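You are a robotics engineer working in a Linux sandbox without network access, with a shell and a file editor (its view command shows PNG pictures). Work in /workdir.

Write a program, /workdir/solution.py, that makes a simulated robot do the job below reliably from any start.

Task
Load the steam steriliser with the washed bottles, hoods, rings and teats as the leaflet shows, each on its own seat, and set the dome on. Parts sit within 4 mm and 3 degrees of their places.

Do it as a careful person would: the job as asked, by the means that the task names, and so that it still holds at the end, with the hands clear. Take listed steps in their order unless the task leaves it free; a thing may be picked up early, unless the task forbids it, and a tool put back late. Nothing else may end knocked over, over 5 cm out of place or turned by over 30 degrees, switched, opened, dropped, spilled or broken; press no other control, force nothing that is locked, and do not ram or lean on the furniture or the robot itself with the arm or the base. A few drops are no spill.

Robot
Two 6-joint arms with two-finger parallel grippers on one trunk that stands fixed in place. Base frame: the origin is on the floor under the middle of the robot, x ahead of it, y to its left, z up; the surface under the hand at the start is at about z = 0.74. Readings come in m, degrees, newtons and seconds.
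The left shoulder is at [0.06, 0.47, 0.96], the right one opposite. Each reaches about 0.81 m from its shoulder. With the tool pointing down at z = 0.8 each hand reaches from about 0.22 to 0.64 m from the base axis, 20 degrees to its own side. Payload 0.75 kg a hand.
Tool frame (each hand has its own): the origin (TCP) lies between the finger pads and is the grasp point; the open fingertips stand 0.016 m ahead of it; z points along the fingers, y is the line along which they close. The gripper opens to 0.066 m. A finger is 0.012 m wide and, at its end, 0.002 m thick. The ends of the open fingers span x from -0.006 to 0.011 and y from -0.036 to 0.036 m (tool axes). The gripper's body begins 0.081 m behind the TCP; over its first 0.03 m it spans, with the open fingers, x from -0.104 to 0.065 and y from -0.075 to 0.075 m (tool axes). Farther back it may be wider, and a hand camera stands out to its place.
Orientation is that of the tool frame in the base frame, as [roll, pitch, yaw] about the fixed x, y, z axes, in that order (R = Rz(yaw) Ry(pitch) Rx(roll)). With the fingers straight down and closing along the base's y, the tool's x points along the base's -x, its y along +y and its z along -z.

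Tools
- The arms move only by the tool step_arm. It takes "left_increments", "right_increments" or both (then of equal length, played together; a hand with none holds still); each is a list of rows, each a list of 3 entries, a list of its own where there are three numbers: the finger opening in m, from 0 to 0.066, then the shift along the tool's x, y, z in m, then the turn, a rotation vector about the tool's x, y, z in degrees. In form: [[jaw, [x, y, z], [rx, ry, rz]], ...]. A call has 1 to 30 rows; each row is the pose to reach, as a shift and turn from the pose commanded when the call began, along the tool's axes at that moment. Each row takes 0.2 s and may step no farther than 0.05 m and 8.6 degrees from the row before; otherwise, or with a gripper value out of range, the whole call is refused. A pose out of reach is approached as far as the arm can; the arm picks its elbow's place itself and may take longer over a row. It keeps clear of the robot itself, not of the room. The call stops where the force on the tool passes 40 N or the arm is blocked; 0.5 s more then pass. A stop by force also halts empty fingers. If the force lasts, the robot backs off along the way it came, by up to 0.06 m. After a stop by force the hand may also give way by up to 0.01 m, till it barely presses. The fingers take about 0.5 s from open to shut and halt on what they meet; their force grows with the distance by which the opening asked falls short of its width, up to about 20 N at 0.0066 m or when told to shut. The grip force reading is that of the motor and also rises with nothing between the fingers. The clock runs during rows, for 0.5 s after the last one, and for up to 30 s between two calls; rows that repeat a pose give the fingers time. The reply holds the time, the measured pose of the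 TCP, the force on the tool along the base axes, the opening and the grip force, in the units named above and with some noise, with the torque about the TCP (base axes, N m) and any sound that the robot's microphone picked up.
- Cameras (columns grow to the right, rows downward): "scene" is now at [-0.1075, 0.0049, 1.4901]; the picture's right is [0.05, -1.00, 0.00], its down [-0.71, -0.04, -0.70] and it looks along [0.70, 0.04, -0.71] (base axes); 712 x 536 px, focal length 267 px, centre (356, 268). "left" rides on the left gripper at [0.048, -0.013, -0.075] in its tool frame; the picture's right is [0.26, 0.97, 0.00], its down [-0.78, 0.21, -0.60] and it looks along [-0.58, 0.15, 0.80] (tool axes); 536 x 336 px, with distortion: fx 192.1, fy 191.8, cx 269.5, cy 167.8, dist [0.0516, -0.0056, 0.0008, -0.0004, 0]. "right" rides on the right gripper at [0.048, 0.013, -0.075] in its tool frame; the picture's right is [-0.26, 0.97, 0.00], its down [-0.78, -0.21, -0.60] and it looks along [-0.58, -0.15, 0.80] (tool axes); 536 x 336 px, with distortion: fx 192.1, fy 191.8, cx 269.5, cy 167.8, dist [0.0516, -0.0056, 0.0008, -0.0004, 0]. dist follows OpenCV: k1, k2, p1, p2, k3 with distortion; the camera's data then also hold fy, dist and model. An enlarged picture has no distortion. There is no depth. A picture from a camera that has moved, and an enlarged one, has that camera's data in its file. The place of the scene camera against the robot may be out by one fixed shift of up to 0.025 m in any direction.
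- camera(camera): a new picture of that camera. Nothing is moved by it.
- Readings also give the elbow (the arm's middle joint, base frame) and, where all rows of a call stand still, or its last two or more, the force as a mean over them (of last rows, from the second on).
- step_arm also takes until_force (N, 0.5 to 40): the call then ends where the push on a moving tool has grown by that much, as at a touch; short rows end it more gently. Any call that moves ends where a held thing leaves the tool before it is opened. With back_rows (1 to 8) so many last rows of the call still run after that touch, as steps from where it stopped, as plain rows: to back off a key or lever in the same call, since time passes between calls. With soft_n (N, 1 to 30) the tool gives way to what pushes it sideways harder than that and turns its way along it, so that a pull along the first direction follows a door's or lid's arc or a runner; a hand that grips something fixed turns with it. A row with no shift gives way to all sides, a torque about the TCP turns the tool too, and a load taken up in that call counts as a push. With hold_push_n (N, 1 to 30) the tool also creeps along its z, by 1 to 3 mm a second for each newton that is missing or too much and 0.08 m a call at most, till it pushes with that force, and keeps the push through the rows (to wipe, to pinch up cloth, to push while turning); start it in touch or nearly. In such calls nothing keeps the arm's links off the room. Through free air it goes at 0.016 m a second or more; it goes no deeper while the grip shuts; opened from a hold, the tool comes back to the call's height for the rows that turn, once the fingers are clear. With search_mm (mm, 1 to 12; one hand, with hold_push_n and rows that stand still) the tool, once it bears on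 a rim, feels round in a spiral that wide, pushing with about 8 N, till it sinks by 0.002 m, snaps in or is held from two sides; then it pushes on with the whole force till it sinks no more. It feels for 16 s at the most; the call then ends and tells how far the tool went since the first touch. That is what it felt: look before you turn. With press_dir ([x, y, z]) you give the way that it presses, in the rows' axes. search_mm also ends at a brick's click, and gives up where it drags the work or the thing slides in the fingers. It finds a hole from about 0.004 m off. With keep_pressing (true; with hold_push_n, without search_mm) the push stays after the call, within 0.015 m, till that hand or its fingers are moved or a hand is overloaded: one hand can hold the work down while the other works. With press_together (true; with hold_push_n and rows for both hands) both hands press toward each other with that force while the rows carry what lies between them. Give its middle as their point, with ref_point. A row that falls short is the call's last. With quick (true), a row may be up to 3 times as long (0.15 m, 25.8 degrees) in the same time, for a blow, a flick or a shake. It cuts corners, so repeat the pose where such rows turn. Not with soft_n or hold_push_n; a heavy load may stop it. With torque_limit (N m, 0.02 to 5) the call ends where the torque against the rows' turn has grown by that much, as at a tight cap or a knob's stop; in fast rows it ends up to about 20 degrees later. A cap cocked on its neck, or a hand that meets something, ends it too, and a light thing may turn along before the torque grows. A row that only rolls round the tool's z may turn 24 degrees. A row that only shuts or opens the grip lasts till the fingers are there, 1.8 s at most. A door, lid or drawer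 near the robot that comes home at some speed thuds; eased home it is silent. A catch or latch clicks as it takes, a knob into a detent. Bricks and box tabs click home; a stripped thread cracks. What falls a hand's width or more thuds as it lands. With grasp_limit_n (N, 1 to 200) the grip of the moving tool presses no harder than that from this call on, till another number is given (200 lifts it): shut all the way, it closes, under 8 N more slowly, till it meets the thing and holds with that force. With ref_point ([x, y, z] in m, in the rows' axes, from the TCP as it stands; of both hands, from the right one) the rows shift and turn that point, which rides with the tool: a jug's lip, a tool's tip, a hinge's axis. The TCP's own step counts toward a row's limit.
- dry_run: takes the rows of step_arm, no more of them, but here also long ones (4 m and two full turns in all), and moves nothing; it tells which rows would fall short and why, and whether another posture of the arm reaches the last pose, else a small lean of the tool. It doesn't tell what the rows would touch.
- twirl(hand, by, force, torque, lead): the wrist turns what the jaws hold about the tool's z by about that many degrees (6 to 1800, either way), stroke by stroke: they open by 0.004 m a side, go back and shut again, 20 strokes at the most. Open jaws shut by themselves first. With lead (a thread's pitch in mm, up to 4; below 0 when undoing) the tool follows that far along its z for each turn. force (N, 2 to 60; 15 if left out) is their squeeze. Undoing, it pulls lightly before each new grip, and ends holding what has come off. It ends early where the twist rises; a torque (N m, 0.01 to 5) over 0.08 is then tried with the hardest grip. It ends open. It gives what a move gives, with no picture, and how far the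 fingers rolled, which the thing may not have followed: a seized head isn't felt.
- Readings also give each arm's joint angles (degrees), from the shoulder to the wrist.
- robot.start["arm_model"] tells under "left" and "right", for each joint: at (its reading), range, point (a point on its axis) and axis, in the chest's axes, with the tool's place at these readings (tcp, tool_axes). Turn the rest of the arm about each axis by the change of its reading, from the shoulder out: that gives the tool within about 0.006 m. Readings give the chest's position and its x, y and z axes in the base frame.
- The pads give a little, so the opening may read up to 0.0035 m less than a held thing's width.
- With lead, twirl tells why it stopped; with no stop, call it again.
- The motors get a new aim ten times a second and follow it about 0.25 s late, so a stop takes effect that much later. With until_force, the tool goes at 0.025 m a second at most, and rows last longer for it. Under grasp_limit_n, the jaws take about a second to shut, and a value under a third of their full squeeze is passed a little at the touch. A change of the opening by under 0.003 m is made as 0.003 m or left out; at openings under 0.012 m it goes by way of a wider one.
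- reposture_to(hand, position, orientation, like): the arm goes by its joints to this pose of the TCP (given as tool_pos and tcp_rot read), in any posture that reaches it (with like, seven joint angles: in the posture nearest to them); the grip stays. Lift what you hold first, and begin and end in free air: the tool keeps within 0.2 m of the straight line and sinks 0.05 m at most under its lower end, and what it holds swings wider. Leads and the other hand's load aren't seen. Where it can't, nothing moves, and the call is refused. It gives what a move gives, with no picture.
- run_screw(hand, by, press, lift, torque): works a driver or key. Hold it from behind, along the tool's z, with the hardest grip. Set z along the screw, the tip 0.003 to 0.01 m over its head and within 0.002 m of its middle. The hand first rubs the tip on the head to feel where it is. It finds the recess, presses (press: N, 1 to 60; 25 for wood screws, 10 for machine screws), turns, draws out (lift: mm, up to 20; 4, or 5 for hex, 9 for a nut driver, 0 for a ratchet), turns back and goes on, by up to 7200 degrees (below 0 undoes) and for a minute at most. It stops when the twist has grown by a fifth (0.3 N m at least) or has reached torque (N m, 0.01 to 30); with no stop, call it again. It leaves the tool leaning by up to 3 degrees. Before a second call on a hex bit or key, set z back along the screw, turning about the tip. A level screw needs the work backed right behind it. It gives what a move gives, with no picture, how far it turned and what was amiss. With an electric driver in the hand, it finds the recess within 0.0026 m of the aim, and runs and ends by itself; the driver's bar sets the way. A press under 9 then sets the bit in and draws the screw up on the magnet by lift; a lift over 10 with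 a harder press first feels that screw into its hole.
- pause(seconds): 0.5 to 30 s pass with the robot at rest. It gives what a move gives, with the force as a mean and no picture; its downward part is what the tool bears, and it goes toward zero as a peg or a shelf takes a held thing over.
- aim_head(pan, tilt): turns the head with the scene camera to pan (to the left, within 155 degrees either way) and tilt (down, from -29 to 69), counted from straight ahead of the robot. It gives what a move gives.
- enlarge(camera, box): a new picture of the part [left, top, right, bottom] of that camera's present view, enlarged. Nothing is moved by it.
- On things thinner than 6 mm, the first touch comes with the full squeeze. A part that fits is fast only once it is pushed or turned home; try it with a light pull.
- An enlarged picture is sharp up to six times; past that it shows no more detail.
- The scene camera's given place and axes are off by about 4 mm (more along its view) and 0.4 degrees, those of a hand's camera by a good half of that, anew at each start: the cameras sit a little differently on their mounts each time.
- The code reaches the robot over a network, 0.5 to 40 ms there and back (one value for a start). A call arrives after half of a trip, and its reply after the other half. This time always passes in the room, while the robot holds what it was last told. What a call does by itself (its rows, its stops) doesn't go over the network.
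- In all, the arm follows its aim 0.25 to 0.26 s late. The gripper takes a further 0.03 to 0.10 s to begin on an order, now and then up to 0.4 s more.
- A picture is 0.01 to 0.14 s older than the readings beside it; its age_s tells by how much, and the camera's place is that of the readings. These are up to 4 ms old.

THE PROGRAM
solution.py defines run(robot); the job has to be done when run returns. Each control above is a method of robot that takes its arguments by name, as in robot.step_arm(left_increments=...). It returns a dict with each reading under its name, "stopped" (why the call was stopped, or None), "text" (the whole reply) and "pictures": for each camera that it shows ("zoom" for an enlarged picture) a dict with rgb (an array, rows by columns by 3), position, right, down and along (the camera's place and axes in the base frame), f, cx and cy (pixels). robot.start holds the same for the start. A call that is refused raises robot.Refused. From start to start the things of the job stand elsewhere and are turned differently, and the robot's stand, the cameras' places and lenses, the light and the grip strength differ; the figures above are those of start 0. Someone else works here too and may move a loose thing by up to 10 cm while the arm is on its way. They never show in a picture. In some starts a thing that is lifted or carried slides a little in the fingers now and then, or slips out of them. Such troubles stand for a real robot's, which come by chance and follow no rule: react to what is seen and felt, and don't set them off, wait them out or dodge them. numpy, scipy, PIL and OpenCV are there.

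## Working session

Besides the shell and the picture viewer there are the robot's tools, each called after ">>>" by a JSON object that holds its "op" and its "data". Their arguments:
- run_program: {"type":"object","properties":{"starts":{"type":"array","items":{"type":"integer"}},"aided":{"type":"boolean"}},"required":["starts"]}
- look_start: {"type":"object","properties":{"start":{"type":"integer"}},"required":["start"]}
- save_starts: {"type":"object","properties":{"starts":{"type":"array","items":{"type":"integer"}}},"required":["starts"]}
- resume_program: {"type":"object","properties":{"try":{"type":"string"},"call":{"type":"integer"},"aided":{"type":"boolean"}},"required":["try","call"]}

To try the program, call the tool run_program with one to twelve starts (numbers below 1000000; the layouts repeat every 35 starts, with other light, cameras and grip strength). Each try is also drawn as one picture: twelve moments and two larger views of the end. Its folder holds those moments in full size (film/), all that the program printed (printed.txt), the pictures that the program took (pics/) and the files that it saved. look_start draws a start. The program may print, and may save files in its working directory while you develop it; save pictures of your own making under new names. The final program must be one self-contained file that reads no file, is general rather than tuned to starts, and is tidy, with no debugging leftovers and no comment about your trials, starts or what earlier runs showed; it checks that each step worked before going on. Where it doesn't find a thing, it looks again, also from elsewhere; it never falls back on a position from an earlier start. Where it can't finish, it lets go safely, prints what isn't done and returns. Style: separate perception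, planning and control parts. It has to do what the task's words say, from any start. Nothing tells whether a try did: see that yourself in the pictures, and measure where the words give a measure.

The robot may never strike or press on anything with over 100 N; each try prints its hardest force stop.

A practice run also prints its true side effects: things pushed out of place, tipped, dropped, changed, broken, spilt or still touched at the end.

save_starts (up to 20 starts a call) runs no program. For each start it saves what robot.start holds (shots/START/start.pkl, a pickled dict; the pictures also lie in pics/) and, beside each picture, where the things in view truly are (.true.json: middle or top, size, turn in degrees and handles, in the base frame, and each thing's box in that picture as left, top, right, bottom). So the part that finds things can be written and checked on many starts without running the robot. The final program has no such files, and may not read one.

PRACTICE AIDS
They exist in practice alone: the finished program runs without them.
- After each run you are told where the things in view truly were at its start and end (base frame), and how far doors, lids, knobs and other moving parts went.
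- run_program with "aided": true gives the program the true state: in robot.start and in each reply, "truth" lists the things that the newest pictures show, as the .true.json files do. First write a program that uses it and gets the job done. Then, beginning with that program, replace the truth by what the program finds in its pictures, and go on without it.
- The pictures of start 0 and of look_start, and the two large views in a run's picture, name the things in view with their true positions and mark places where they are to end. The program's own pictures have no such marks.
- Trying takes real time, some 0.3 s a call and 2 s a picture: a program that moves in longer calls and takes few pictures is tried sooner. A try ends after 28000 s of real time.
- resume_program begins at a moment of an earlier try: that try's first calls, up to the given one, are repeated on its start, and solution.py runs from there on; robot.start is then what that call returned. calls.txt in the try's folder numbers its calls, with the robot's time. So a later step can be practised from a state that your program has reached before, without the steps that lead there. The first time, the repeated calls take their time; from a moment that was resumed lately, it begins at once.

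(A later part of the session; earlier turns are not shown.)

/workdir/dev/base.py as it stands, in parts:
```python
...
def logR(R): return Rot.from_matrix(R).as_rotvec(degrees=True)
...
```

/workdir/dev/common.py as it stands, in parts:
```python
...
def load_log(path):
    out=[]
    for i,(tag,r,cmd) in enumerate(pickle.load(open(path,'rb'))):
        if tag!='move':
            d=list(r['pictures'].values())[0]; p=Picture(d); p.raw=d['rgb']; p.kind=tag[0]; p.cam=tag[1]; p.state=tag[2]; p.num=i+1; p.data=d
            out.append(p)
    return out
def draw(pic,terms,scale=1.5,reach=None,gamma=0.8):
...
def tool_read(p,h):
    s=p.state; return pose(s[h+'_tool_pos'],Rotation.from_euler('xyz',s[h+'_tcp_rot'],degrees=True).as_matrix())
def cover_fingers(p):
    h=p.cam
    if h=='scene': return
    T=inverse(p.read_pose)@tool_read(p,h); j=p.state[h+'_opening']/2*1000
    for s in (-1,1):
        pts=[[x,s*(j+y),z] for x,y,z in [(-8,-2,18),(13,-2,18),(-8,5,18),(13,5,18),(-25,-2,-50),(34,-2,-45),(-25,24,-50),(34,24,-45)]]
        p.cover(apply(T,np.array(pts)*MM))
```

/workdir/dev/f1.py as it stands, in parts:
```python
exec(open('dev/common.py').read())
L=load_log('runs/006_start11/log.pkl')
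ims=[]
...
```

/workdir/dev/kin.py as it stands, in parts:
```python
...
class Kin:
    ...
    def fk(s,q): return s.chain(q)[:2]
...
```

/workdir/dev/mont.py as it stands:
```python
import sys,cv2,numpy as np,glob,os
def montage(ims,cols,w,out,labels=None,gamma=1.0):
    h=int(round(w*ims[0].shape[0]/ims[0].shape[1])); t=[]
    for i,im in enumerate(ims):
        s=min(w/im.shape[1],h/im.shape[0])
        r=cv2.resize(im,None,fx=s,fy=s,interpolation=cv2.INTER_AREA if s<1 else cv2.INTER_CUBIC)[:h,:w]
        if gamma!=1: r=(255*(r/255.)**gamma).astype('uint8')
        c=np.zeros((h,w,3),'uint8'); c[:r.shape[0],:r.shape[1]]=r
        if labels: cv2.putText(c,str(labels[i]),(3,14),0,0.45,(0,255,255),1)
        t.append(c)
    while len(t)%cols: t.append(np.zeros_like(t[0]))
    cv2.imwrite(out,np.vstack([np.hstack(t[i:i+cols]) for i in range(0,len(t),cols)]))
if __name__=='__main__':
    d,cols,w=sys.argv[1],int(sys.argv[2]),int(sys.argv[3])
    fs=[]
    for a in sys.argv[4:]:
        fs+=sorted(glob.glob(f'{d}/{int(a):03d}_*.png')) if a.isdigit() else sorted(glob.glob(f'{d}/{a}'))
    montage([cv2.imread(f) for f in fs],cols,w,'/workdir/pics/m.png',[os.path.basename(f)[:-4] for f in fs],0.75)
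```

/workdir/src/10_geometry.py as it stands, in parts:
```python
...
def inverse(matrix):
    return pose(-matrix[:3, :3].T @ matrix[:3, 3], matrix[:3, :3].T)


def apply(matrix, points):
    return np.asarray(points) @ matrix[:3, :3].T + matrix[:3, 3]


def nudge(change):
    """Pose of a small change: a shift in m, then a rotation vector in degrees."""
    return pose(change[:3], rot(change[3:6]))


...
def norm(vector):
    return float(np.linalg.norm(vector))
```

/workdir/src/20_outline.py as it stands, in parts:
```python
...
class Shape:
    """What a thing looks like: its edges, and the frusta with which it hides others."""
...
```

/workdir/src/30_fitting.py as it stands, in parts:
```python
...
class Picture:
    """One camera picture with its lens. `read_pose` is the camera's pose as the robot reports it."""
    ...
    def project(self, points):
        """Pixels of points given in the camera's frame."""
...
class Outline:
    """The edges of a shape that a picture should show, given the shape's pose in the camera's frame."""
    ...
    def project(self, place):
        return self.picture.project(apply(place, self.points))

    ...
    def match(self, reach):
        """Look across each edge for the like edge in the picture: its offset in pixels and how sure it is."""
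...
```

View /workdir/pics/m.png

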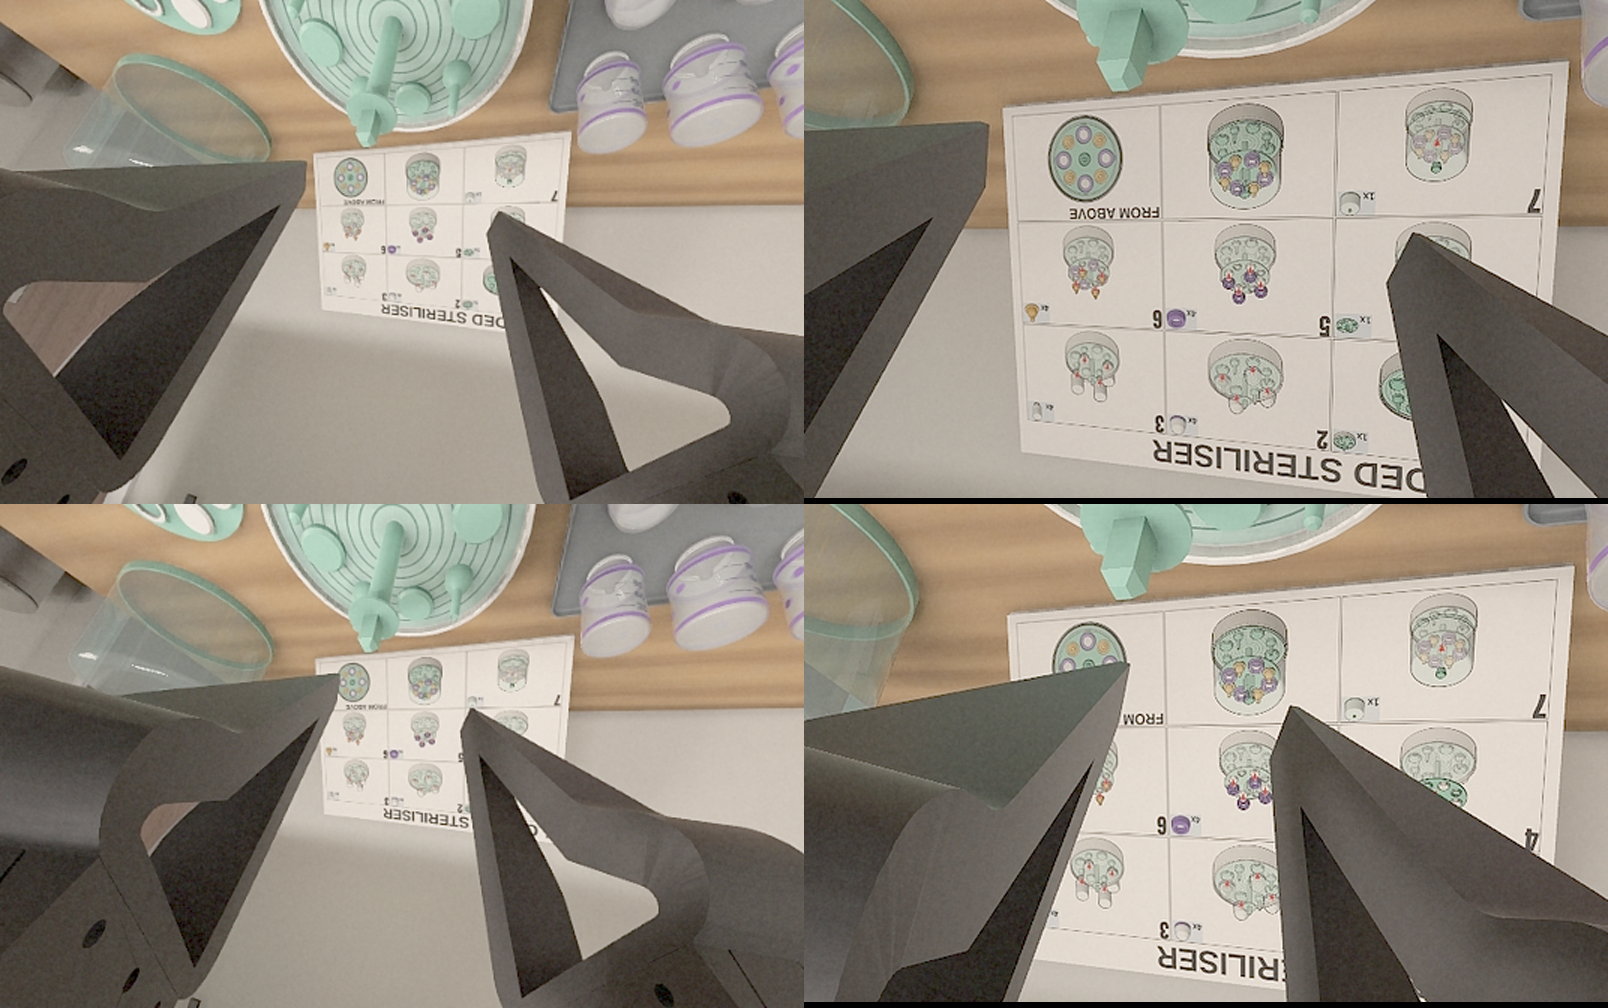

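```bash
cd /workdir; cat > dev/f2.py <<'EOF'
exec(open('dev/common.py').read())
class Wire:
    def __init__(self, segments, kind, counts):
        rows=[[(np.array(a)+s*(np.array(b)-a))*MM,(np.array(b)-a)/norm(np.array(b)-a),np.array(o,float)] for (a,b,o),n in zip(segments,counts) for s in (np.arange(n)+.5)/n]
        self.samples=np.array(rows); self.kind=kind
    def edges(self,eye):
        p,t,o=np.moveaxis(self.samples,1,0)
        return Edges(p,t,o,np.full(len(p),self.kind),np.ones(len(p),bool))
G=dict(x1=-6,x2=6,zt=16,x3=-18,y3=0,x4=15,y4=12,t=1.5,zq=16)
def make(G,j):
    g=type('g',(),G); seg=[];n=[]
    for s in(-1,1):
        f=lambda x,y,z:np.array([x,s*(j*500+y),z])
        seg+=[(f(g.x3,g.y3,-30),f(g.x1,0,g.zt-1),[-1,0,0]),(f(g.x1+1,0,g.zt),f(g.x2-1,0,g.zq),[0,0,1]),(f(g.x2,g.t,g.zt-1),f(g.x4,g.y4,-10),[1,s*.5,0.3])]
        n+=[22,8,16]
    return Shape([Wire(seg,DARK,n)])
groups=[]
L=load_log('runs/006_start11/log.pkl')
for h in('left','right'):
    groups.append([(p,inverse(p.read_pose)@tool_read(p,h),p.state[h+'_opening']) for p in L if p.cam==h and p.state[h+'_opening']>.02])
for n in range(20):
    if n==11: continue
    s=pickle.load(open(f'shots/{n}/start.pkl','rb'))
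    for h in('left','right'):
        d=s['pictures'][h]; p=Picture(d); p.raw=d['rgb']; p.state=s
        groups.append([(p,inverse(p.read_pose)@tool_read(p,h),s[h+'_opening'])])
M=[np.zeros(6) for _ in groups]; sp=np.array([.0013]*3+[.15]*3)
free=[k for k in G if k not in('y3',)]
for reach in (12,10,8,6,4,3,2,2,2):
    H=np.eye(len(free))*.01; g=np.zeros(len(free)); keep=[]; st=[]
    for gi,gr in enumerate(groups):
        A=np.diag(1/sp**2); bp=-M[gi]/sp**2; B=np.zeros((6,len(free)))
        for pic,T,j in gr:
            pl=inverse(nudge(M[gi]))@T; o=Outline(pic,make(G,j),pl); off,sure=o.match(reach)
            Jp=np.array([np.sum((o.project(inverse(nudge(M[gi]+u*1e-5))@T)-o.pixels)*o.normals,1)/1e-5 for u in np.eye(6)]).T
            Jg=np.array([np.sum((pic.project(apply(pl,make({**G,k:G[k]+1e-3},j).edges(None).points[o.index]))-o.pixels)*o.normals,1)/1e-3 for k in free]).T
            w=sure**2/(1+(off/max(.6,reach/1.5))**2)**2
            A+=Jp.T@(w[:,None]*Jp); B+=Jp.T@(w[:,None]*Jg); bp+=Jp.T@(w*off); H+=Jg.T@(w[:,None]*Jg); g+=Jg.T@(w*off)
            st.append((np.sqrt((w*off**2).sum()/w.sum()),((sure>.4)&(abs(off)<1.2)).mean()))
        Ai=np.linalg.inv(A); H-=B.T@Ai@B; g-=B.T@Ai@bp; keep.append((Ai,B,bp))
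    d=np.linalg.solve(H,g)
    for k,x in zip(free,d): G[k]+=x
    for gi,(Ai,B,bp) in enumerate(keep): M[gi]=M[gi]+Ai@(bp-B@d)
    print(np.mean(st,0),{k:round(G[k],2) for k in G})
print(np.sqrt(np.diag(np.linalg.inv(H))))
M=np.array(M); print((M*[1e3,1e3,1e3,1,1,1]).round(2)[:14]); print(M.mean(0),M.std(0),np.sqrt(np.diag(keep[5][0])))
montage([draw(p,[Term(p,make(G,j),inverse(nudge(M[gi]))@T,())],1.5,2,0.6) for gi in (0,1,4,7) for p,T,j in groups[gi][:4:3]],2,700,'pics/m.png')
EOF
python3 dev/f2.py
```

```text
[4.1006 0.1388] {'x1': np.float64(-1.81), 'x2': np.float64(9.8), 'zt': np.float64(13.24), 'x3': np.float64(-10.69), 'y3': 0, 'x4': np.float64(14.16), 'y4': np.float64(11.97), 't': np.float64(0.63), 'zq': np.float64(16.5)}
[1.5466 0.6434] {'x1': np.float64(-1.46), 'x2': np.float64(9.35), 'zt': np.float64(16.1), 'x3': np.float64(-9.63), 'y3': 0, 'x4': np.float64(14.64), 'y4': np.float64(9.46), 't': np.float64(-0.77), 'zq': np.float64(16.05)}
[0.9076 0.8222] {'x1': np.float64(-1.59), 'x2': np.float64(9.3), 'zt': np.float64(16.1), 'x3': np.float64(-9.32), 'y3': 0, 'x4': np.float64(14.98), 'y4': np.float64(8.6), 't': np.float64(-0.72), 'zq': np.float64(16.08)}
[0.6799 0.8857] {'x1': np.float64(-1.61), 'x2': np.float64(9.32), 'zt': np.float64(16.01), 'x3': np.float64(-9.3), 'y3': 0, 'x4': np.float64(14.93), 'y4': np.float64(8.81), 't': np.float64(-0.75), 'zq': np.float64(16.0)}
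[0.5913 0.8958] {'x1': np.float64(-1.6), 'x2': np.float64(9.33), 'zt': np.float64(15.97), 'x3': np.float64(-9.34), 'y3': 0, 'x4': np.float64(14.91), 'y4': np.float64(8.88), 't': np.float64(-0.7), 'zq': np.float64(15.9)}
[0.5457 0.8908] {'x1': np.float64(-1.56), 'x2': np.float64(9.32), 'zt': np.float64(15.9), 'x3': np.float64(-9.43), 'y3': 0, 'x4': np.float64(14.88), 'y4': np.float64(8.97), 't': np.float64(-0.56), 'zq': np.float64(15.84)}
[0.465  0.8813] {'x1': np.float64(-1.46), 'x2': np.float64(9.28), 'zt': np.float64(15.74), 'x3': np.float64(-9.68), 'y3': 0, 'x4': np.float64(14.76), 'y4': np.float64(9.38), 't': np.float64(-0.23), 'zq': np.float64(15.71)}
[0.4497 0.8593] {'x1': np.float64(-1.37), 'x2': np.float64(9.22), 'zt': np.float64(15.65), 'x3': np.float64(-9.95), 'y3': 0, 'x4': np.float64(14.61), 'y4': np.float64(9.87), 't': np.float64(0.1), 'zq': np.float64(15.65)}
[0.4186 0.8422] {'x1': np.float64(-1.33), 'x2': np.float64(9.12), 'zt': np.float64(15.61), 'x3': np.float64(-10.18), 'y3': 0, 'x4': np.float64(14.46), 'y4': np.float64(10.36), 't': np.float64(0.52), 'zq': np.float64(15.62)}
[0.2159 0.237  0.2381 0.2168 0.2359 0.3487 0.364  0.2361]
[[ 1.29  0.23  0.72  0.02 -0.   -0.44]
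 [ 0.78  2.33 -1.    0.05  0.26  0.45]
 [ 0.4   1.21 -0.8  -0.   -0.1  -0.05]
 [-2.06 -0.64 -1.46  0.04  0.03 -0.05]
 [-0.08  0.74 -0.44  0.02 -0.08 -0.21]
 [ 0.42  1.84 -0.09 -0.    0.08  0.19]
 [ 0.45  0.6  -0.82  0.02 -0.08 -0.18]
 [ 0.31  1.59  0.63  0.02  0.1   0.07]
 [-0.78  0.52  1.64 -0.01 -0.14 -0.12]
 [-0.76  0.36 -2.79  0.07  0.02  0.12]
 [ 1.53  0.15 -3.25  0.02 -0.06 -0.  ]
 [ 0.83  0.42  2.48  0.02  0.12  0.17]
 [-0.31 -0.6  -0.74  0.05 -0.09 -0.16]
 [ 0.54 -0.93  3.7   0.06  0.09  0.26]]
[ 0.0001  0.0001  0.0001  0.0382  0.0084 -0.0078] [0.0012 0.0012 0.0023 0.0278 0.0845 0.1792] [0.0003 0.0003 0.0003 0.1413 0.1383 0.0964]
```

View /workdir/pics/m.png

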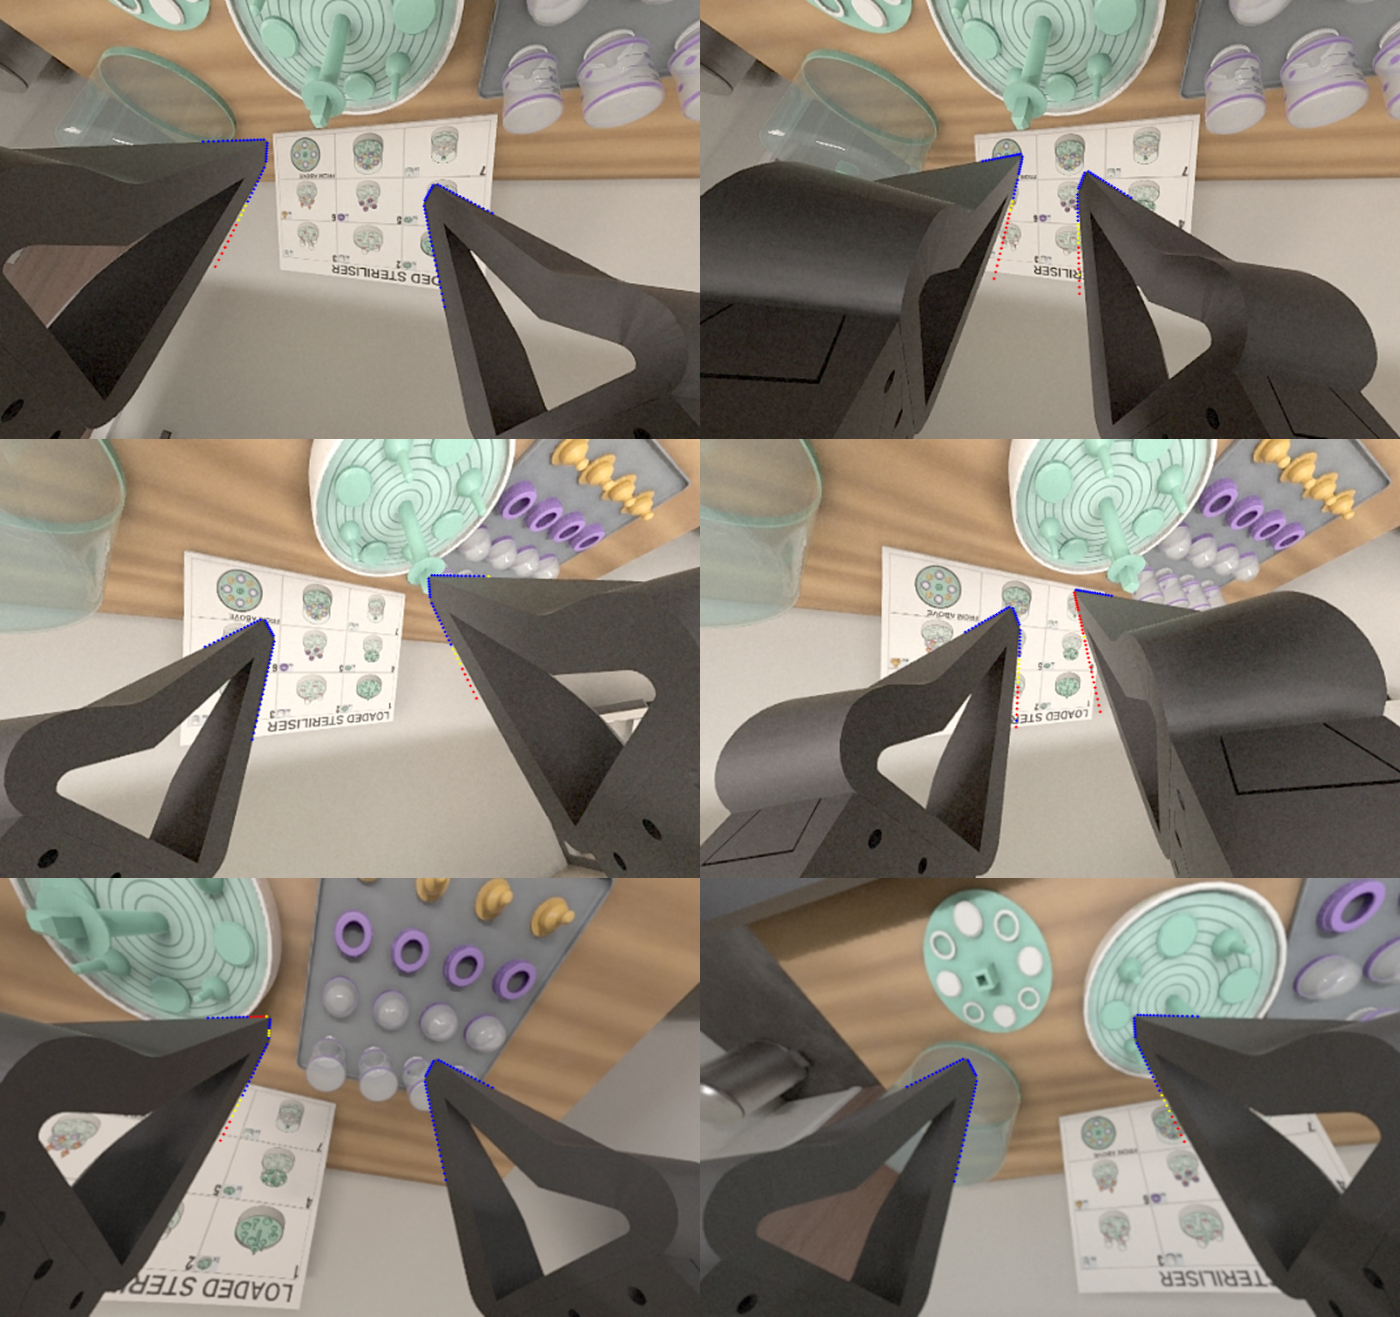

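```bash
cd /workdir; sed -i "s/free=\[k for k in G if k not in('y3',)\]/free=list(G)/; s/G=dict(x1=-6.*/G=dict(x1=-1.5,x2=9,zt=16,x3=-12,y3=2,x4=14,y4=11,t=1,zq=16,y1=0)/; s/f(g.x1,0,g.zt-1)/f(g.x1,g.y1,g.zt-1)/; s/sp=np.array(\[.0013\]\*3+\[.15\]\*3)/sp=np.array([.0012,.0012,.0023]+[.15]*3)/; s/round(G\[k\],2)/round(float(G[k]),2)/; s/(12,10,8,6,4,3,2,2,2)/(12,10,8,6,4,3,2,2,2,2,2,2)/" dev/f2.py; python3 dev/f2.py
```

```text
[2.7402 0.3063] {'x1': -1.31, 'x2': 8.7, 'zt': 15.96, 'x3': -16.36, 'y3': 3.78, 'x4': 13.99, 'y4': 11.99, 't': 1.78, 'zq': 16.1, 'y1': -0.19}
[0.5447 0.923 ] {'x1': -1.71, 'x2': 8.6, 'zt': 16.08, 'x3': -17.42, 'y3': 4.29, 'x4': 13.95, 'y4': 12.14, 't': 1.97, 'zq': 16.09, 'y1': 0.02}
[0.327 0.975] {'x1': -1.64, 'x2': 8.59, 'zt': 16.0, 'x3': -17.53, 'y3': 4.34, 'x4': 13.87, 'y4': 12.41, 't': 2.1, 'zq': 16.02, 'y1': -0.04}
[0.2538 0.9852] {'x1': -1.58, 'x2': 8.6, 'zt': 16.0, 'x3': -17.58, 'y3': 4.36, 'x4': 13.83, 'y4': 12.51, 't': 2.12, 'zq': 15.92, 'y1': -0.07}
[0.2095 0.9877] {'x1': -1.59, 'x2': 8.59, 'zt': 16.01, 'x3': -17.58, 'y3': 4.36, 'x4': 13.83, 'y4': 12.52, 't': 2.15, 'zq': 15.9, 'y1': -0.07}
[0.1991 0.9874] {'x1': -1.59, 'x2': 8.58, 'zt': 16.01, 'x3': -17.57, 'y3': 4.36, 'x4': 13.82, 'y4': 12.53, 't': 2.18, 'zq': 15.9, 'y1': -0.06}
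[0.1856 0.9872] {'x1': -1.6, 'x2': 8.56, 'zt': 16.01, 'x3': -17.57, 'y3': 4.35, 'x4': 13.82, 'y4': 12.55, 't': 2.22, 'zq': 15.89, 'y1': -0.06}
[0.1863 0.9874] {'x1': -1.6, 'x2': 8.56, 'zt': 16.01, 'x3': -17.57, 'y3': 4.35, 'x4': 13.81, 'y4': 12.56, 't': 2.22, 'zq': 15.89, 'y1': -0.06}
[0.1865 0.9874] {'x1': -1.6, 'x2': 8.56, 'zt': 16.01, 'x3': -17.57, 'y3': 4.35, 'x4': 13.81, 'y4': 12.57, 't': 2.22, 'zq': 15.89, 'y1': -0.06}
[0.1862 0.9872] {'x1': -1.6, 'x2': 8.56, 'zt': 16.01, 'x3': -17.57, 'y3': 4.35, 'x4': 13.81, 'y4': 12.57, 't': 2.22, 'zq': 15.89, 'y1': -0.06}
[0.1861 0.9872] {'x1': -1.6, 'x2': 8.56, 'zt': 16.01, 'x3': -17.57, 'y3': 4.35, 'x4': 13.81, 'y4': 12.57, 't': 2.22, 'zq': 15.89, 'y1': -0.06}
[0.1862 0.9872] {'x1': -1.6, 'x2': 8.56, 'zt': 16.01, 'x3': -17.57, 'y3': 4.35, 'x4': 13.81, 'y4': 12.57, 't': 2.23, 'zq': 15.89, 'y1': -0.06}
[0.2915 0.281  0.3255 0.3559 0.0741 0.2501 0.3313 0.3363 0.3248 0.0606]
[[ 0.88 -0.01  1.12  0.03  0.14 -0.31]
 [ 1.82  1.88 -0.81 -0.09 -0.14  0.18]
 [-0.26  1.19 -1.26 -0.05  0.01  0.04]
 [-1.63 -0.79 -1.52  0.01 -0.04 -0.15]
 [-0.66  0.72 -0.73 -0.01  0.01 -0.16]
 [ 0.96  1.74 -0.11 -0.03 -0.    0.1 ]
 [-0.08  0.54 -1.04 -0.01  0.01 -0.1 ]
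 [ 0.86  1.49  0.7  -0.02  0.   -0.05]
 [-1.28  0.38  1.79 -0.03 -0.06 -0.01]
 [-0.18  0.29 -3.23  0.01 -0.08  0.02]
 [ 0.97  0.11 -3.85 -0.03  0.02  0.07]
 [ 1.46  0.23  2.68 -0.02 -0.01  0.03]
 [-0.85 -0.61 -0.93  0.05 -0.02 -0.1 ]
 [ 1.11 -1.18  4.11  0.04 -0.02  0.15]]
[ 0.0001 -0.     -0.      0.0026 -0.0069 -0.0231] [0.0011 0.0012 0.0026 0.0445 0.0483 0.1128] [0.0003 0.0002 0.0002 0.1375 0.1359 0.0887]
```

```bash
cd /workdir; python3 - <<'EOF'
import pickle,numpy as np
np.set_printoptions(precision=2,suppress=True,linewidth=170)
o=pickle.load(open('runs/006_start11/steps.pkl','rb'))
q0=o[0][3].copy(); q0[0]-=.5; print(q0)
for h,tag,t,q,qm,qr in o:
    if h=='left' and tag[0] in (1,2,4) : print(tag,round(t,1),qm-q0,'  off',round((qm-q)[tag[0]],2))
EOF
head -c 1500 runs/006_start11/calls.txt; python3 - <<'EOF'
import pickle
L=pickle.load(open('/workdir/runs/006_start11/log.pkl','rb'))
print(L[1][1]); print({k:(v if k!='pictures' else '') for k,v in L[3][1].items()}); print({k:v for k,v in L[3][1]['pictures']['left'].items() if k!='rgb'})
EOF
```

```text
[ 50.57   4.99  96.55 -16.14  46.4   28.34]
(1, 0.5) 39.5 [ 0.17  0.47 -0.06  0.06  0.89 -0.4 ]   off -0.03
(1, 1) 40.3 [ 0.19  0.77 -0.06 -0.02  0.73 -0.36]   off -0.23
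(1, 2) 41.0 [ 0.08  1.92 -0.09  0.23  0.79 -0.33]   off -0.08
(1, 3) 41.7 [ 0.07  2.97 -0.11  0.21  0.96 -0.31]   off -0.03
(1, 'p1') 43.2 [ 0.06  3.   -0.13  0.21  0.95 -0.31]   off -0.0
(1, 'p4') 47.8 [ 0.08  3.06 -0.19  0.2   0.95 -0.29]   off 0.06
(1, 2.5) 48.5 [ 0.07  3.03 -0.16  0.26  0.92 -0.26]   off 0.53
(1, 2) 49.2 [ 0.06  3.08 -0.24  0.21  0.87 -0.24]   off 1.08
(1, 1.5) 49.9 [ 0.07  2.8  -0.15  0.18  0.85 -0.16]   off 1.3
(1, 1) 50.6 [ 0.11  2.53 -0.25  0.    0.98 -0.16]   off 1.53
(1, 0.5) 51.4 [ 0.07  1.95 -0.21 -0.05  0.89  0.01]   off 1.45
(1, 0) 52.1 [ 0.07  1.37 -0.16 -0.02  0.77  0.14]   off 1.37
(1, -1) 52.8 [ 0.06  0.61 -0.18  0.3   0.9  -0.48]   off 1.61
(1, 'p1') 54.3 [ 0.14  0.45 -0.29  0.23  0.98 -0.18]   off 1.45
(1, 'p4') 58.8 [ 0.08  0.28 -0.16  0.27  0.79 -0.26]   off 1.28
(1, -0.5) 59.7 [ 0.08  0.27 -0.19  0.03  0.58 -0.19]   off 0.77
(1, 0) 60.4 [ 0.15  0.3  -0.23 -0.    0.95 -0.03]   off 0.3
(1, 0.5) 61.1 [ 0.15  0.41 -0.21 -0.04  0.94  0.1 ]   off -0.09
(1, 1) 62.0 [ 0.11  1.05 -0.2  -0.33  0.7   0.23]   off 0.05
(1, 0) 62.9 [ 0.11  1.02 -0.18 -0.01  1.03 -0.08]   off 1.02
(2, 0.5) 63.6 [ 0.11  1.02 -0.04  0.02  0.77 -0.07]   off -0.54
(2, 1) 64.3 [ 0.11  1.03  0.38  0.05  0.86 -0.09]   off -0.62
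(2, 2) 65.0 [ 0.09  0.99  1.97  0.09  0.45 -0.09]   off -0.03
(2, 3) 65.7 [ 0.08  0.93  2.94  0.08  0.5  -0.11]   off -0.06
(2, 'p1') 67.2 [ 0.07  0.93  2.94  0.15  0.58 -0.17]   off -0.06
(2, 'p4') 71.8 [ 0.08  0.85  3.04  0.14  0.56 -0.15]   off 0.04
(2, 2.5) 72.5 [ 0.09  0.81  3.12  0.06  0.44 -0.08]   off 0.62
(2, 2) 73.3 [ 0.1   0.86  2.54  0.05  0.45 -0.07]   off 0.54
(2, 1.5) 74.0 [ 0.1   0.83  2.05 -0.26  0.67  0.14]   off 0.55
(2, 1) 74.8 [ 0.14  0.79  1.74 -0.34  0.62  0.51]   off 0.74
(2, 0.5) 75.7 [ 0.11  0.76  0.98  0.16  0.47 -0.35]   off 0.48
(2, 0) 76.4 [ 0.15  0.81  0.23  0.05  0.8  -0.21]   off 0.23
(2, -1) 77.1 [ 0.11  0.84 -0.98  0.14  0.9  -0.28]   off 0.02
(2, 'p1') 78.6 [ 0.17  0.8  -1.03  0.06  0.91 -0.2 ]   off -0.03
(2, 'p4') 83.2 [ 0.16  0.8  -1.21  0.09  0.97 -0.18]   off -0.21
(2, -0.5) 83.9 [ 0.14  0.8  -1.03  0.13  0.99 -0.1 ]   off -0.53
(2, 0) 84.6 [ 0.19  0.75 -0.42 -0.27  0.78  0.16]   off -0.42
(2, 0.5) 85.3 [0.16 0.79 0.15 0.09 0.68 0.17]   off -0.35
(2, 1) 86.1 [ 0.14  0.74  0.88 -0.02  0.55 -0.05]   off -0.12
(2, 0) 86.9 [ 0.13  0.75  0.33  0.11  0.84 -0.26]   off 0.33
(4, 0.5) 111.2 [ 0.13  0.53 -0.15  0.21  1.44 -0.13]   off 0.94
(4, 1) 111.9 [ 0.12  0.61 -0.2   0.05  1.7  -0.11]   off 0.7
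(4, 2) 112.7 [ 0.07  0.55 -0.15  0.22  2.32 -0.28]   off 0.32
(4, 3) 113.4 [ 0.13  0.58 -0.17  0.29  3.75 -0.49]   off 0.75
(4, 'p1') 114.9 [ 0.12  0.56 -0.18  0.31  3.78 -0.51]   off 0.78
(4, 'p4') 119.4 [ 0.12  0.54 -0.32  0.28  3.84 -0.52]   off 0.84
(4, 2.5) 120.3 [ 0.13  0.53 -0.21  0.24  3.2  -0.36]   off 0.7
(4, 2) 121.1 [ 0.06  0.55 -0.23  0.09  3.02 -0.4 ]   off 1.02
(4, 1.5) 121.8 [ 0.1   0.54 -0.21  0.24  2.96 -0.21]   off 1.46
(4, 1) 122.5 [ 0.07  0.52 -0.19  0.53  1.94 -0.67]   off 0.94
(4, 0.5) 123.2 [ 0.12  0.51 -0.23  0.01  1.74 -0.11]   off 1.24
(4, 0) 124.1 [ 0.06  0.56 -0.28  0.14  1.13 -0.16]   off 1.13
(4, -1) 124.8 [ 0.06  0.55 -0.25  0.22 -0.18 -0.29]   off 0.82
(4, 'p1') 126.3 [ 0.04  0.53 -0.08  0.26 -0.35 -0.38]   off 0.65
(4, 'p4') 130.8 [ 0.05  0.5   0.06  0.23 -0.45 -0.34]   off 0.55
(4, -0.5) 131.6 [ 0.16  0.51  0.07 -0.1  -0.34 -0.02]   off 0.16
(4, 0) 132.3 [ 0.16  0.5   0.08 -0.07  0.32 -0.03]   off 0.32
(4, 0.5) 133.0 [ 0.18  0.53  0.06 -0.06  1.   -0.03]   off 0.5
(4, 1) 133.7 [ 0.16  0.5   0.04  0.24  1.6  -0.43]   off 0.6
(4, 0) 134.4 [ 0.17  0.47  0.05  0.22  1.06 -0.32]   off 1.06
1 3.6 s step_arm
2 6.2 s step_arm
3 7.7 s step_arm
4 7.7 s camera
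5 7.7 s enlarge
6 9.5 s step_arm
7 9.5 s camera
8 11.2 s step_arm
9 11.2 s camera
10 11.2 s enlarge
11 13.0 s step_arm
12 13.0 s camera
13 14.9 s step_arm
14 15.6 s step_arm
15 16.4 s step_arm
16 17.2 s step_arm
17 17.9 s step_arm
18 19.4 s pause
19 23.9 s pause
20 24.6 s step_arm
21 25.4 s step_arm
22 26.1 s step_arm
23 26.8 s step_arm
24 27.5 s step_arm
25 28.3 s step_arm
26 29.0 s step_arm
27 30.5 s pause
28 35.0 s pause
29 35.7 s step_arm
30 36.5 s step_arm
31 37.3 s step_arm
32 38.1 s step_arm
33 38.8 s step_arm
34 39.5 s step_arm
35 40.3 s step_arm
36 41.0 s step_arm
37 41.7 s step_arm
38 43.2 s pause
39 47.8 s pause
40 48.5 s step_arm
41 49.2 s step_arm
42 49.9 s step_arm
43 50.6 s step_arm
44 51.4 s step_arm
45 52.1 s step_arm
46 52.8 s step_arm
47 54.3 s pause
48 58.8 s pause
49 59.7 s step_arm
50 60.4 s step_arm
51 61.1 s step_arm
52 62.0 s step_arm
53 62.9 s step_arm
54 63.6 s step_arm
55 64.3 s step_arm
56 65.0 s step_arm
57 65.7 s step_arm
58 67.2 s pause
59 71.8 s pause
60 72.5 s step_arm
61 73.3 s step_arm
62 74.0 s step_arm
63 74.8 s step_arm
64 75.7 s step_arm
65 76.4 s step_arm
66 77.1 s step_arm
67 78.6 s pause
68 83.2 s pause
69 83.9 s step_arm
70 84.6 s step_arm
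71 85.3 s step_arm
72 86.1 s step_arm
73 86.9 s step_arm
74 87.6 s step_arm
75 88.3 s step_arm
76 89.0 s step_arm
77 89.8 s step_arm
78 91.3 s pause
79 95.8 s pause
80 96.5 s step_arm
81 97.2 s step_arm
82 98.0 s step_arm
83 98.7 s {'stopped': None, 'clock': 6.2, 'left_tool_pos': [0.398, 0.1205, 1.0342], 'left_tcp_rot': [179.9, 34.5, 150.2], 'left_wrist_force': [1.2, -0.9, 3.2], 'left_mean force': [0.37, -0.34, 2.5], 'left_torque': [0.11, 0.12, 0.04], 'left_opening': 0.066, 'left_finger_force': 0.1, 'left_joint angles': [50.8, 4.7, 0.0, 95.9, -15.9, 47.9, 28.3], 'left_elbow': [0.1129, 0.405, 1.2541], 'right_tool_pos': [0.2521, -0.451, 1.1037], 'right_tcp_rot': [180.0, -0.5, -179.8], 'right_wrist_force': [2.5, 0.5, 1.0], 'right_mean force': [2.1, 0.13, 0.85], 'right_torque': [-0.05, -0.09, -0.04], 'right_opening': 0.066, 'right_finger_force': 0.1, 'right_joint angles': [5.6, -30.4, 0.0, 109.9, 0.1, 101.0, 5.4], 'right_elbow': [-0.0401, -0.4799, 1.2491], "left joints allow a turn about the tool's z of": [200.0, -140.0], 'chest position': [-0.0001, 0.0002, 0.96], 'chest axes': [[1.0, 0.0, 0.0], [0.0, 1.0, 0.0], [0.0, 0.0, 1.0]], 'head pan, tilt': [-5.8, 55.0], 'pictures': {}}
{'stopped': None, 'taken': '', 'pictures': ''}
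{'position': array([0.3204, 0.15  , 1.0689]), 'right': array([ 0.2964,  0.9442, -0.1438]), 'down': array([0.3644, 0.0273, 0.9309]), 'along': array([ 0.8828, -0.3283, -0.336 ]), 'f': 192.1, 'cx': 269.5, 'cy': 167.8, 'fy': 191.8, 'dist': array([ 0.0516, -0.0056,  0.0008, -0.0004,  0.    ]), 'model': 'radial', 'age_s': 0.018}
```

```bash
cd /workdir; python3 - <<'EOF'
exec(open('dev/base.py').read()); exec(open('dev/kin.py').read())
np.set_printoptions(precision=2,suppress=True,linewidth=170)
o=pickle.load(open('runs/006_start11/steps.pkl','rb'))
s=pickle.load(open('shots/11/start.pkl','rb'))
K={h:Kin(s,h) for h in('left','right')}
q0=o[0][3].copy(); q0[0]-=.5
for h,tag,t,q,qm,qr in o:
    if (h=='left' and tag[0] in (5,)) or (h=='right' and tag[0] in (1,2,5)):
        p,R=K[h].fk(qm); pc,Rc=K[h].fk(q)
        print(h[0],tag,qm-q,qr-q,(p-pc)*1000,logR(R@Rc.T))
EOF
```

```text
l (5, 0.5) [ 0.18  0.46  0.08  0.28  0.8  -0.35] [ 0.13  0.41  0.15  0.24  0.8  -0.34] [-2.6  0.5 -6. ] [ 1.04  0.9  -0.2 ]
l (5, 1) [ 0.18  0.43  0.13  0.25  0.67 -0.58] [ 0.13  0.41  0.15  0.24  0.7  -0.54] [-2.5  0.4 -5.9] [ 1.09  0.76 -0.43]
l (5, 2) [ 0.2   0.43  0.13  0.    0.64 -0.15] [ 0.13  0.41  0.15  0.04  0.7  -0.24] [-2.1  0.6 -5.7] [ 1.01  0.68 -0.15]
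l (5, 3) [ 0.21  0.52 -0.02  0.02  0.69 -0.59] [ 0.13  0.41  0.15  0.04  0.6  -0.64] [-1.8  0.1 -5.5] [ 1.21  0.56 -0.5 ]
l (5, 'p1') [ 0.2   0.47  0.07  0.03  0.52 -0.27] [ 0.13  0.41  0.15  0.04  0.6  -0.34] [-1.8 -0.  -5.4] [ 0.94  0.59 -0.27]
l (5, 'p4') [ 0.21  0.46  0.09  0.02  0.52 -0.25] [ 0.13  0.41  0.15  0.04  0.5  -0.34] [-1.9 -0.  -5.4] [ 0.94  0.59 -0.27]
l (5, 2.5) [0.2  0.47 0.06 0.04 0.54 0.23] [0.13 0.41 0.15 0.04 0.5  0.16] [-1.8 -0.  -5.3] [0.69 0.73 0.15]
l (5, 2) [ 0.18  0.49  0.01  0.14  0.78 -0.02] [0.13 0.41 0.15 0.04 0.7  0.06] [-2.1  0.4 -5.6] [0.91 0.85 0.04]
l (5, 1.5) [ 0.16  0.44 -0.08  0.19  1.01 -0.27] [ 0.13  0.41  0.05  0.24  0.9  -0.24] [-2.2  0.9 -5.1] [ 1.08  0.88 -0.06]
l (5, 1) [ 0.17  0.44 -0.03  0.12  0.55 -0.12] [ 0.13  0.41  0.05  0.24  0.5  -0.24] [-1.6 -0.2 -4.5] [ 0.72  0.62 -0.09]
l (5, 0.5) [ 0.13  0.4   0.01  0.27  0.48 -0.5 ] [ 0.13  0.41  0.05  0.24  0.5  -0.44] [-1.7 -0.2 -4.5] [ 0.77  0.6  -0.36]
l (5, 0) [ 0.15  0.43 -0.05  0.09  0.69  0.14] [0.13 0.41 0.05 0.14 0.7  0.06] [-1.6  0.3 -4.6] [0.71 0.74 0.17]
l (5, -1) [ 0.06  0.43 -0.06  0.37  0.69 -0.37] [ 0.03  0.41  0.05  0.34  0.7  -0.34] [-1.6  0.4 -4.7] [ 0.78  0.81 -0.11]
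l (5, 'p1') [ 0.06  0.43 -0.06  0.37  0.69 -0.37] [ 0.03  0.41  0.05  0.34  0.7  -0.34] [-1.6  0.4 -4.7] [ 0.78  0.81 -0.11]
l (5, 'p4') [ 0.04  0.43 -0.05  0.38  0.69 -0.4 ] [ 0.03  0.41  0.05  0.34  0.7  -0.34] [-1.5  0.5 -4.7] [ 0.78  0.81 -0.11]
l (5, -0.5) [ 0.09  0.43 -0.02  0.07  0.67 -0.22] [ 0.03  0.41  0.05  0.24  0.7  -0.44] [-1.2  0.7 -4.7] [ 0.9   0.63 -0.08]
l (5, 0) [ 0.04  0.46 -0.06  0.07  0.69 -0.27] [ 0.03  0.41  0.05 -0.06  0.7  -0.24] [-0.8  0.9 -4.7] [ 0.93  0.62 -0.06]
l (5, 0.5) [ 0.08  0.46 -0.05  0.1   0.66 -0.09] [ 0.03  0.41  0.05  0.14  0.7  -0.14] [-1.1  0.6 -4.8] [0.81 0.69 0.04]
l (5, 1) [ 0.06  0.45 -0.03  0.05  0.56 -0.57] [ 0.03  0.41  0.05  0.04  0.6  -0.54] [-0.8  0.6 -4.6] [ 1.01  0.46 -0.37]
l (5, 0) [ 0.07  0.46 -0.02  0.01  0.55  0.05] [0.03 0.41 0.05 0.04 0.6  0.06] [-0.8  0.6 -4.7] [0.74 0.61 0.13]
r (1, 3) [-0.09  0.02 -0.59  0.33  0.97 -0.6 ] [-0.07  0.   -0.58  0.38  1.   -0.66] [-0.03 -0.57  2.07] [-0.36  0.27  0.22]
r (1, 'p1') [-0.09  0.04 -0.57  0.39  0.91 -0.73] [-0.07  0.1  -0.58  0.38  1.   -0.66] [-0.13 -0.37  1.77] [-0.36  0.27  0.32]
r (1, 'p4') [-0.05  0.11 -0.57  0.38  0.96 -0.68] [-0.07  0.1  -0.58  0.28  0.9  -0.56] [-0.43 -0.17  1.17] [-0.42  0.35  0.32]
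r (1, 2) [-0.04  1.1  -0.56  0.37  0.96 -0.66] [-0.07  1.1  -0.58  0.28  0.9  -0.56] [ 0.01  0.47 -7.64] [-1.19  1.    0.32]
r (1, 1) [-0.09  1.27 -0.55  0.54  0.94 -0.72] [-0.07  1.3  -0.58  0.48  1.   -0.66] [ 0.26  0.63 -9.23] [-1.24  1.2   0.28]
r (1, 0) [-0.03  1.42 -0.51  0.24  1.09 -0.53] [ 0.03  1.5  -0.58  0.28  1.1  -0.56] [  0.3   0.3 -11. ] [-1.61  1.26  0.22]
r (1, 1) [-0.09  0.41 -0.58  0.58  0.91 -0.91] [-0.07  0.4  -0.58  0.48  0.9  -0.76] [-0.24  0.23 -1.43] [-0.59  0.57  0.43]
r (1, 2) [-0.07 -0.22 -0.5   0.49  0.88 -0.79] [-0.07 -0.2  -0.58  0.48  1.   -0.86] [-0.79 -0.43  3.66] [-0.15  0.17  0.38]
r (1, 0) [-0.09  1.68 -0.7   0.48  1.18 -0.91] [-0.07  1.7  -0.68  0.38  1.2  -0.86] [  0.7   0.9 -12.2] [-1.74  1.41  0.42]
r (2, 3) [-0.09  1.31 -1.23  0.43  1.12 -0.71] [-0.07  1.3  -1.28  0.38  1.1  -0.66] [ 1.96  2.12 -4.88] [-0.94  0.83  0.26]
r (2, 'p1') [-0.03  1.29 -1.17  0.31  1.09 -0.49] [-0.07  1.3  -1.18  0.38  1.1  -0.46] [ 1.66  2.12 -5.08] [-0.94  0.83  0.16]
r (2, 'p4') [-0.02  1.2  -1.15  0.31  1.16 -0.48] [ 0.03  1.2  -1.18  0.38  1.2  -0.46] [ 1.36  1.92 -4.58] [-0.94  0.83  0.16]
r (2, 2) [-0.04  1.15 -0.5   0.31  1.37 -0.53] [ 0.03  1.2  -0.58  0.28  1.4  -0.46] [-0.64 -0.74 -9.02] [-1.57  1.32  0.16]
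r (2, 1) [ 0.11  1.18 -0.64 -0.17  1.34  0.01] [ 0.13  1.2  -0.58 -0.12  1.3  -0.06] [-0.16 -0.02 -8.22] [-1.56  1.06 -0.04]
r (2, 0) [ 0.09  1.11 -0.5   0.04  1.43 -0.15] [ 0.13  1.2  -0.58 -0.02  1.5  -0.06] [-0.9 -0.4 -8.9] [-1.61  1.26  0.02]
r (2, 1) [ 0.16  1.13 -1.25 -0.15  1.29  0.06] [ 0.13  1.1  -1.28 -0.02  1.3  -0.06] [ 1.14  2.28 -3.42] [-0.97  0.64 -0.03]
r (2, 2) [ 0.13  1.1  -1.17 -0.07  1.24 -0.1 ] [ 0.13  1.1  -1.18 -0.02  1.3  -0.06] [ 1.06  2.06 -3.62] [-0.99  0.64  0.06]
r (2, 0) [ 0.1   1.11 -0.8   0.09  1.52 -0.29] [ 0.13  1.1  -0.78 -0.02  1.5  -0.16] [-0.4  0.4 -7. ] [-1.48  1.11  0.12]
r (5, 3) [ 0.08  0.84 -0.98  0.11  1.33 -0.53] [ 0.13  0.8  -0.88  0.08  1.3  -0.46] [ 0.2  1.1 -3. ] [-1.08  0.62  0.32]
r (5, 'p1') [ 0.05  0.82 -0.97  0.13  1.34 -0.57] [ 0.13  0.8  -0.88  0.08  1.3  -0.46] [ 0.3  0.9 -2.9] [-1.08  0.62  0.32]
r (5, 'p4') [ 0.05  0.77 -0.93  0.09  1.25 -0.55] [ 0.13  0.8  -0.88  0.08  1.2  -0.46] [ 0.4  0.9 -2.6] [-1.02  0.54  0.32]
r (5, 2) [ 0.07  0.77 -0.95  0.08  1.29 -0.11] [ 0.13  0.8  -0.88  0.08  1.2  -0.06] [ 0.3  0.9 -2.5] [-0.85  0.7  -0.03]
r (5, 1) [ 0.05  0.74 -0.89  0.62  1.18 -0.83] [ 0.13  0.8  -0.88  0.58  1.2  -0.76] [-0.6  1.7 -2.6] [-0.75  0.8   0.46]
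r (5, 0) [ 0.02  0.74 -0.87  0.39  1.1  -0.19] [ 0.03  0.8  -0.88  0.28  1.2  -0.06] [ 0.1  1.3 -2.5] [-0.58  0.82 -0.04]
r (5, 1) [ 0.04  0.76 -0.92  0.45  1.22 -0.97] [ 0.03  0.8  -0.88  0.38  1.2  -0.86] [-0.2  1.4 -2.6] [-0.95  0.64  0.59]
r (5, 2) [ 0.03  0.74 -0.91  0.41  1.22 -0.7 ] [ 0.03  0.7  -0.88  0.38  1.2  -0.66] [-0.1  1.2 -2.5] [-0.85  0.7   0.37]
r (5, 0) [ 0.04  0.74 -0.94  0.36  1.27 -0.41] [ 0.03  0.7  -0.88  0.38  1.2  -0.36] [-0.1  1.2 -2.4] [-0.77  0.79  0.14]
```

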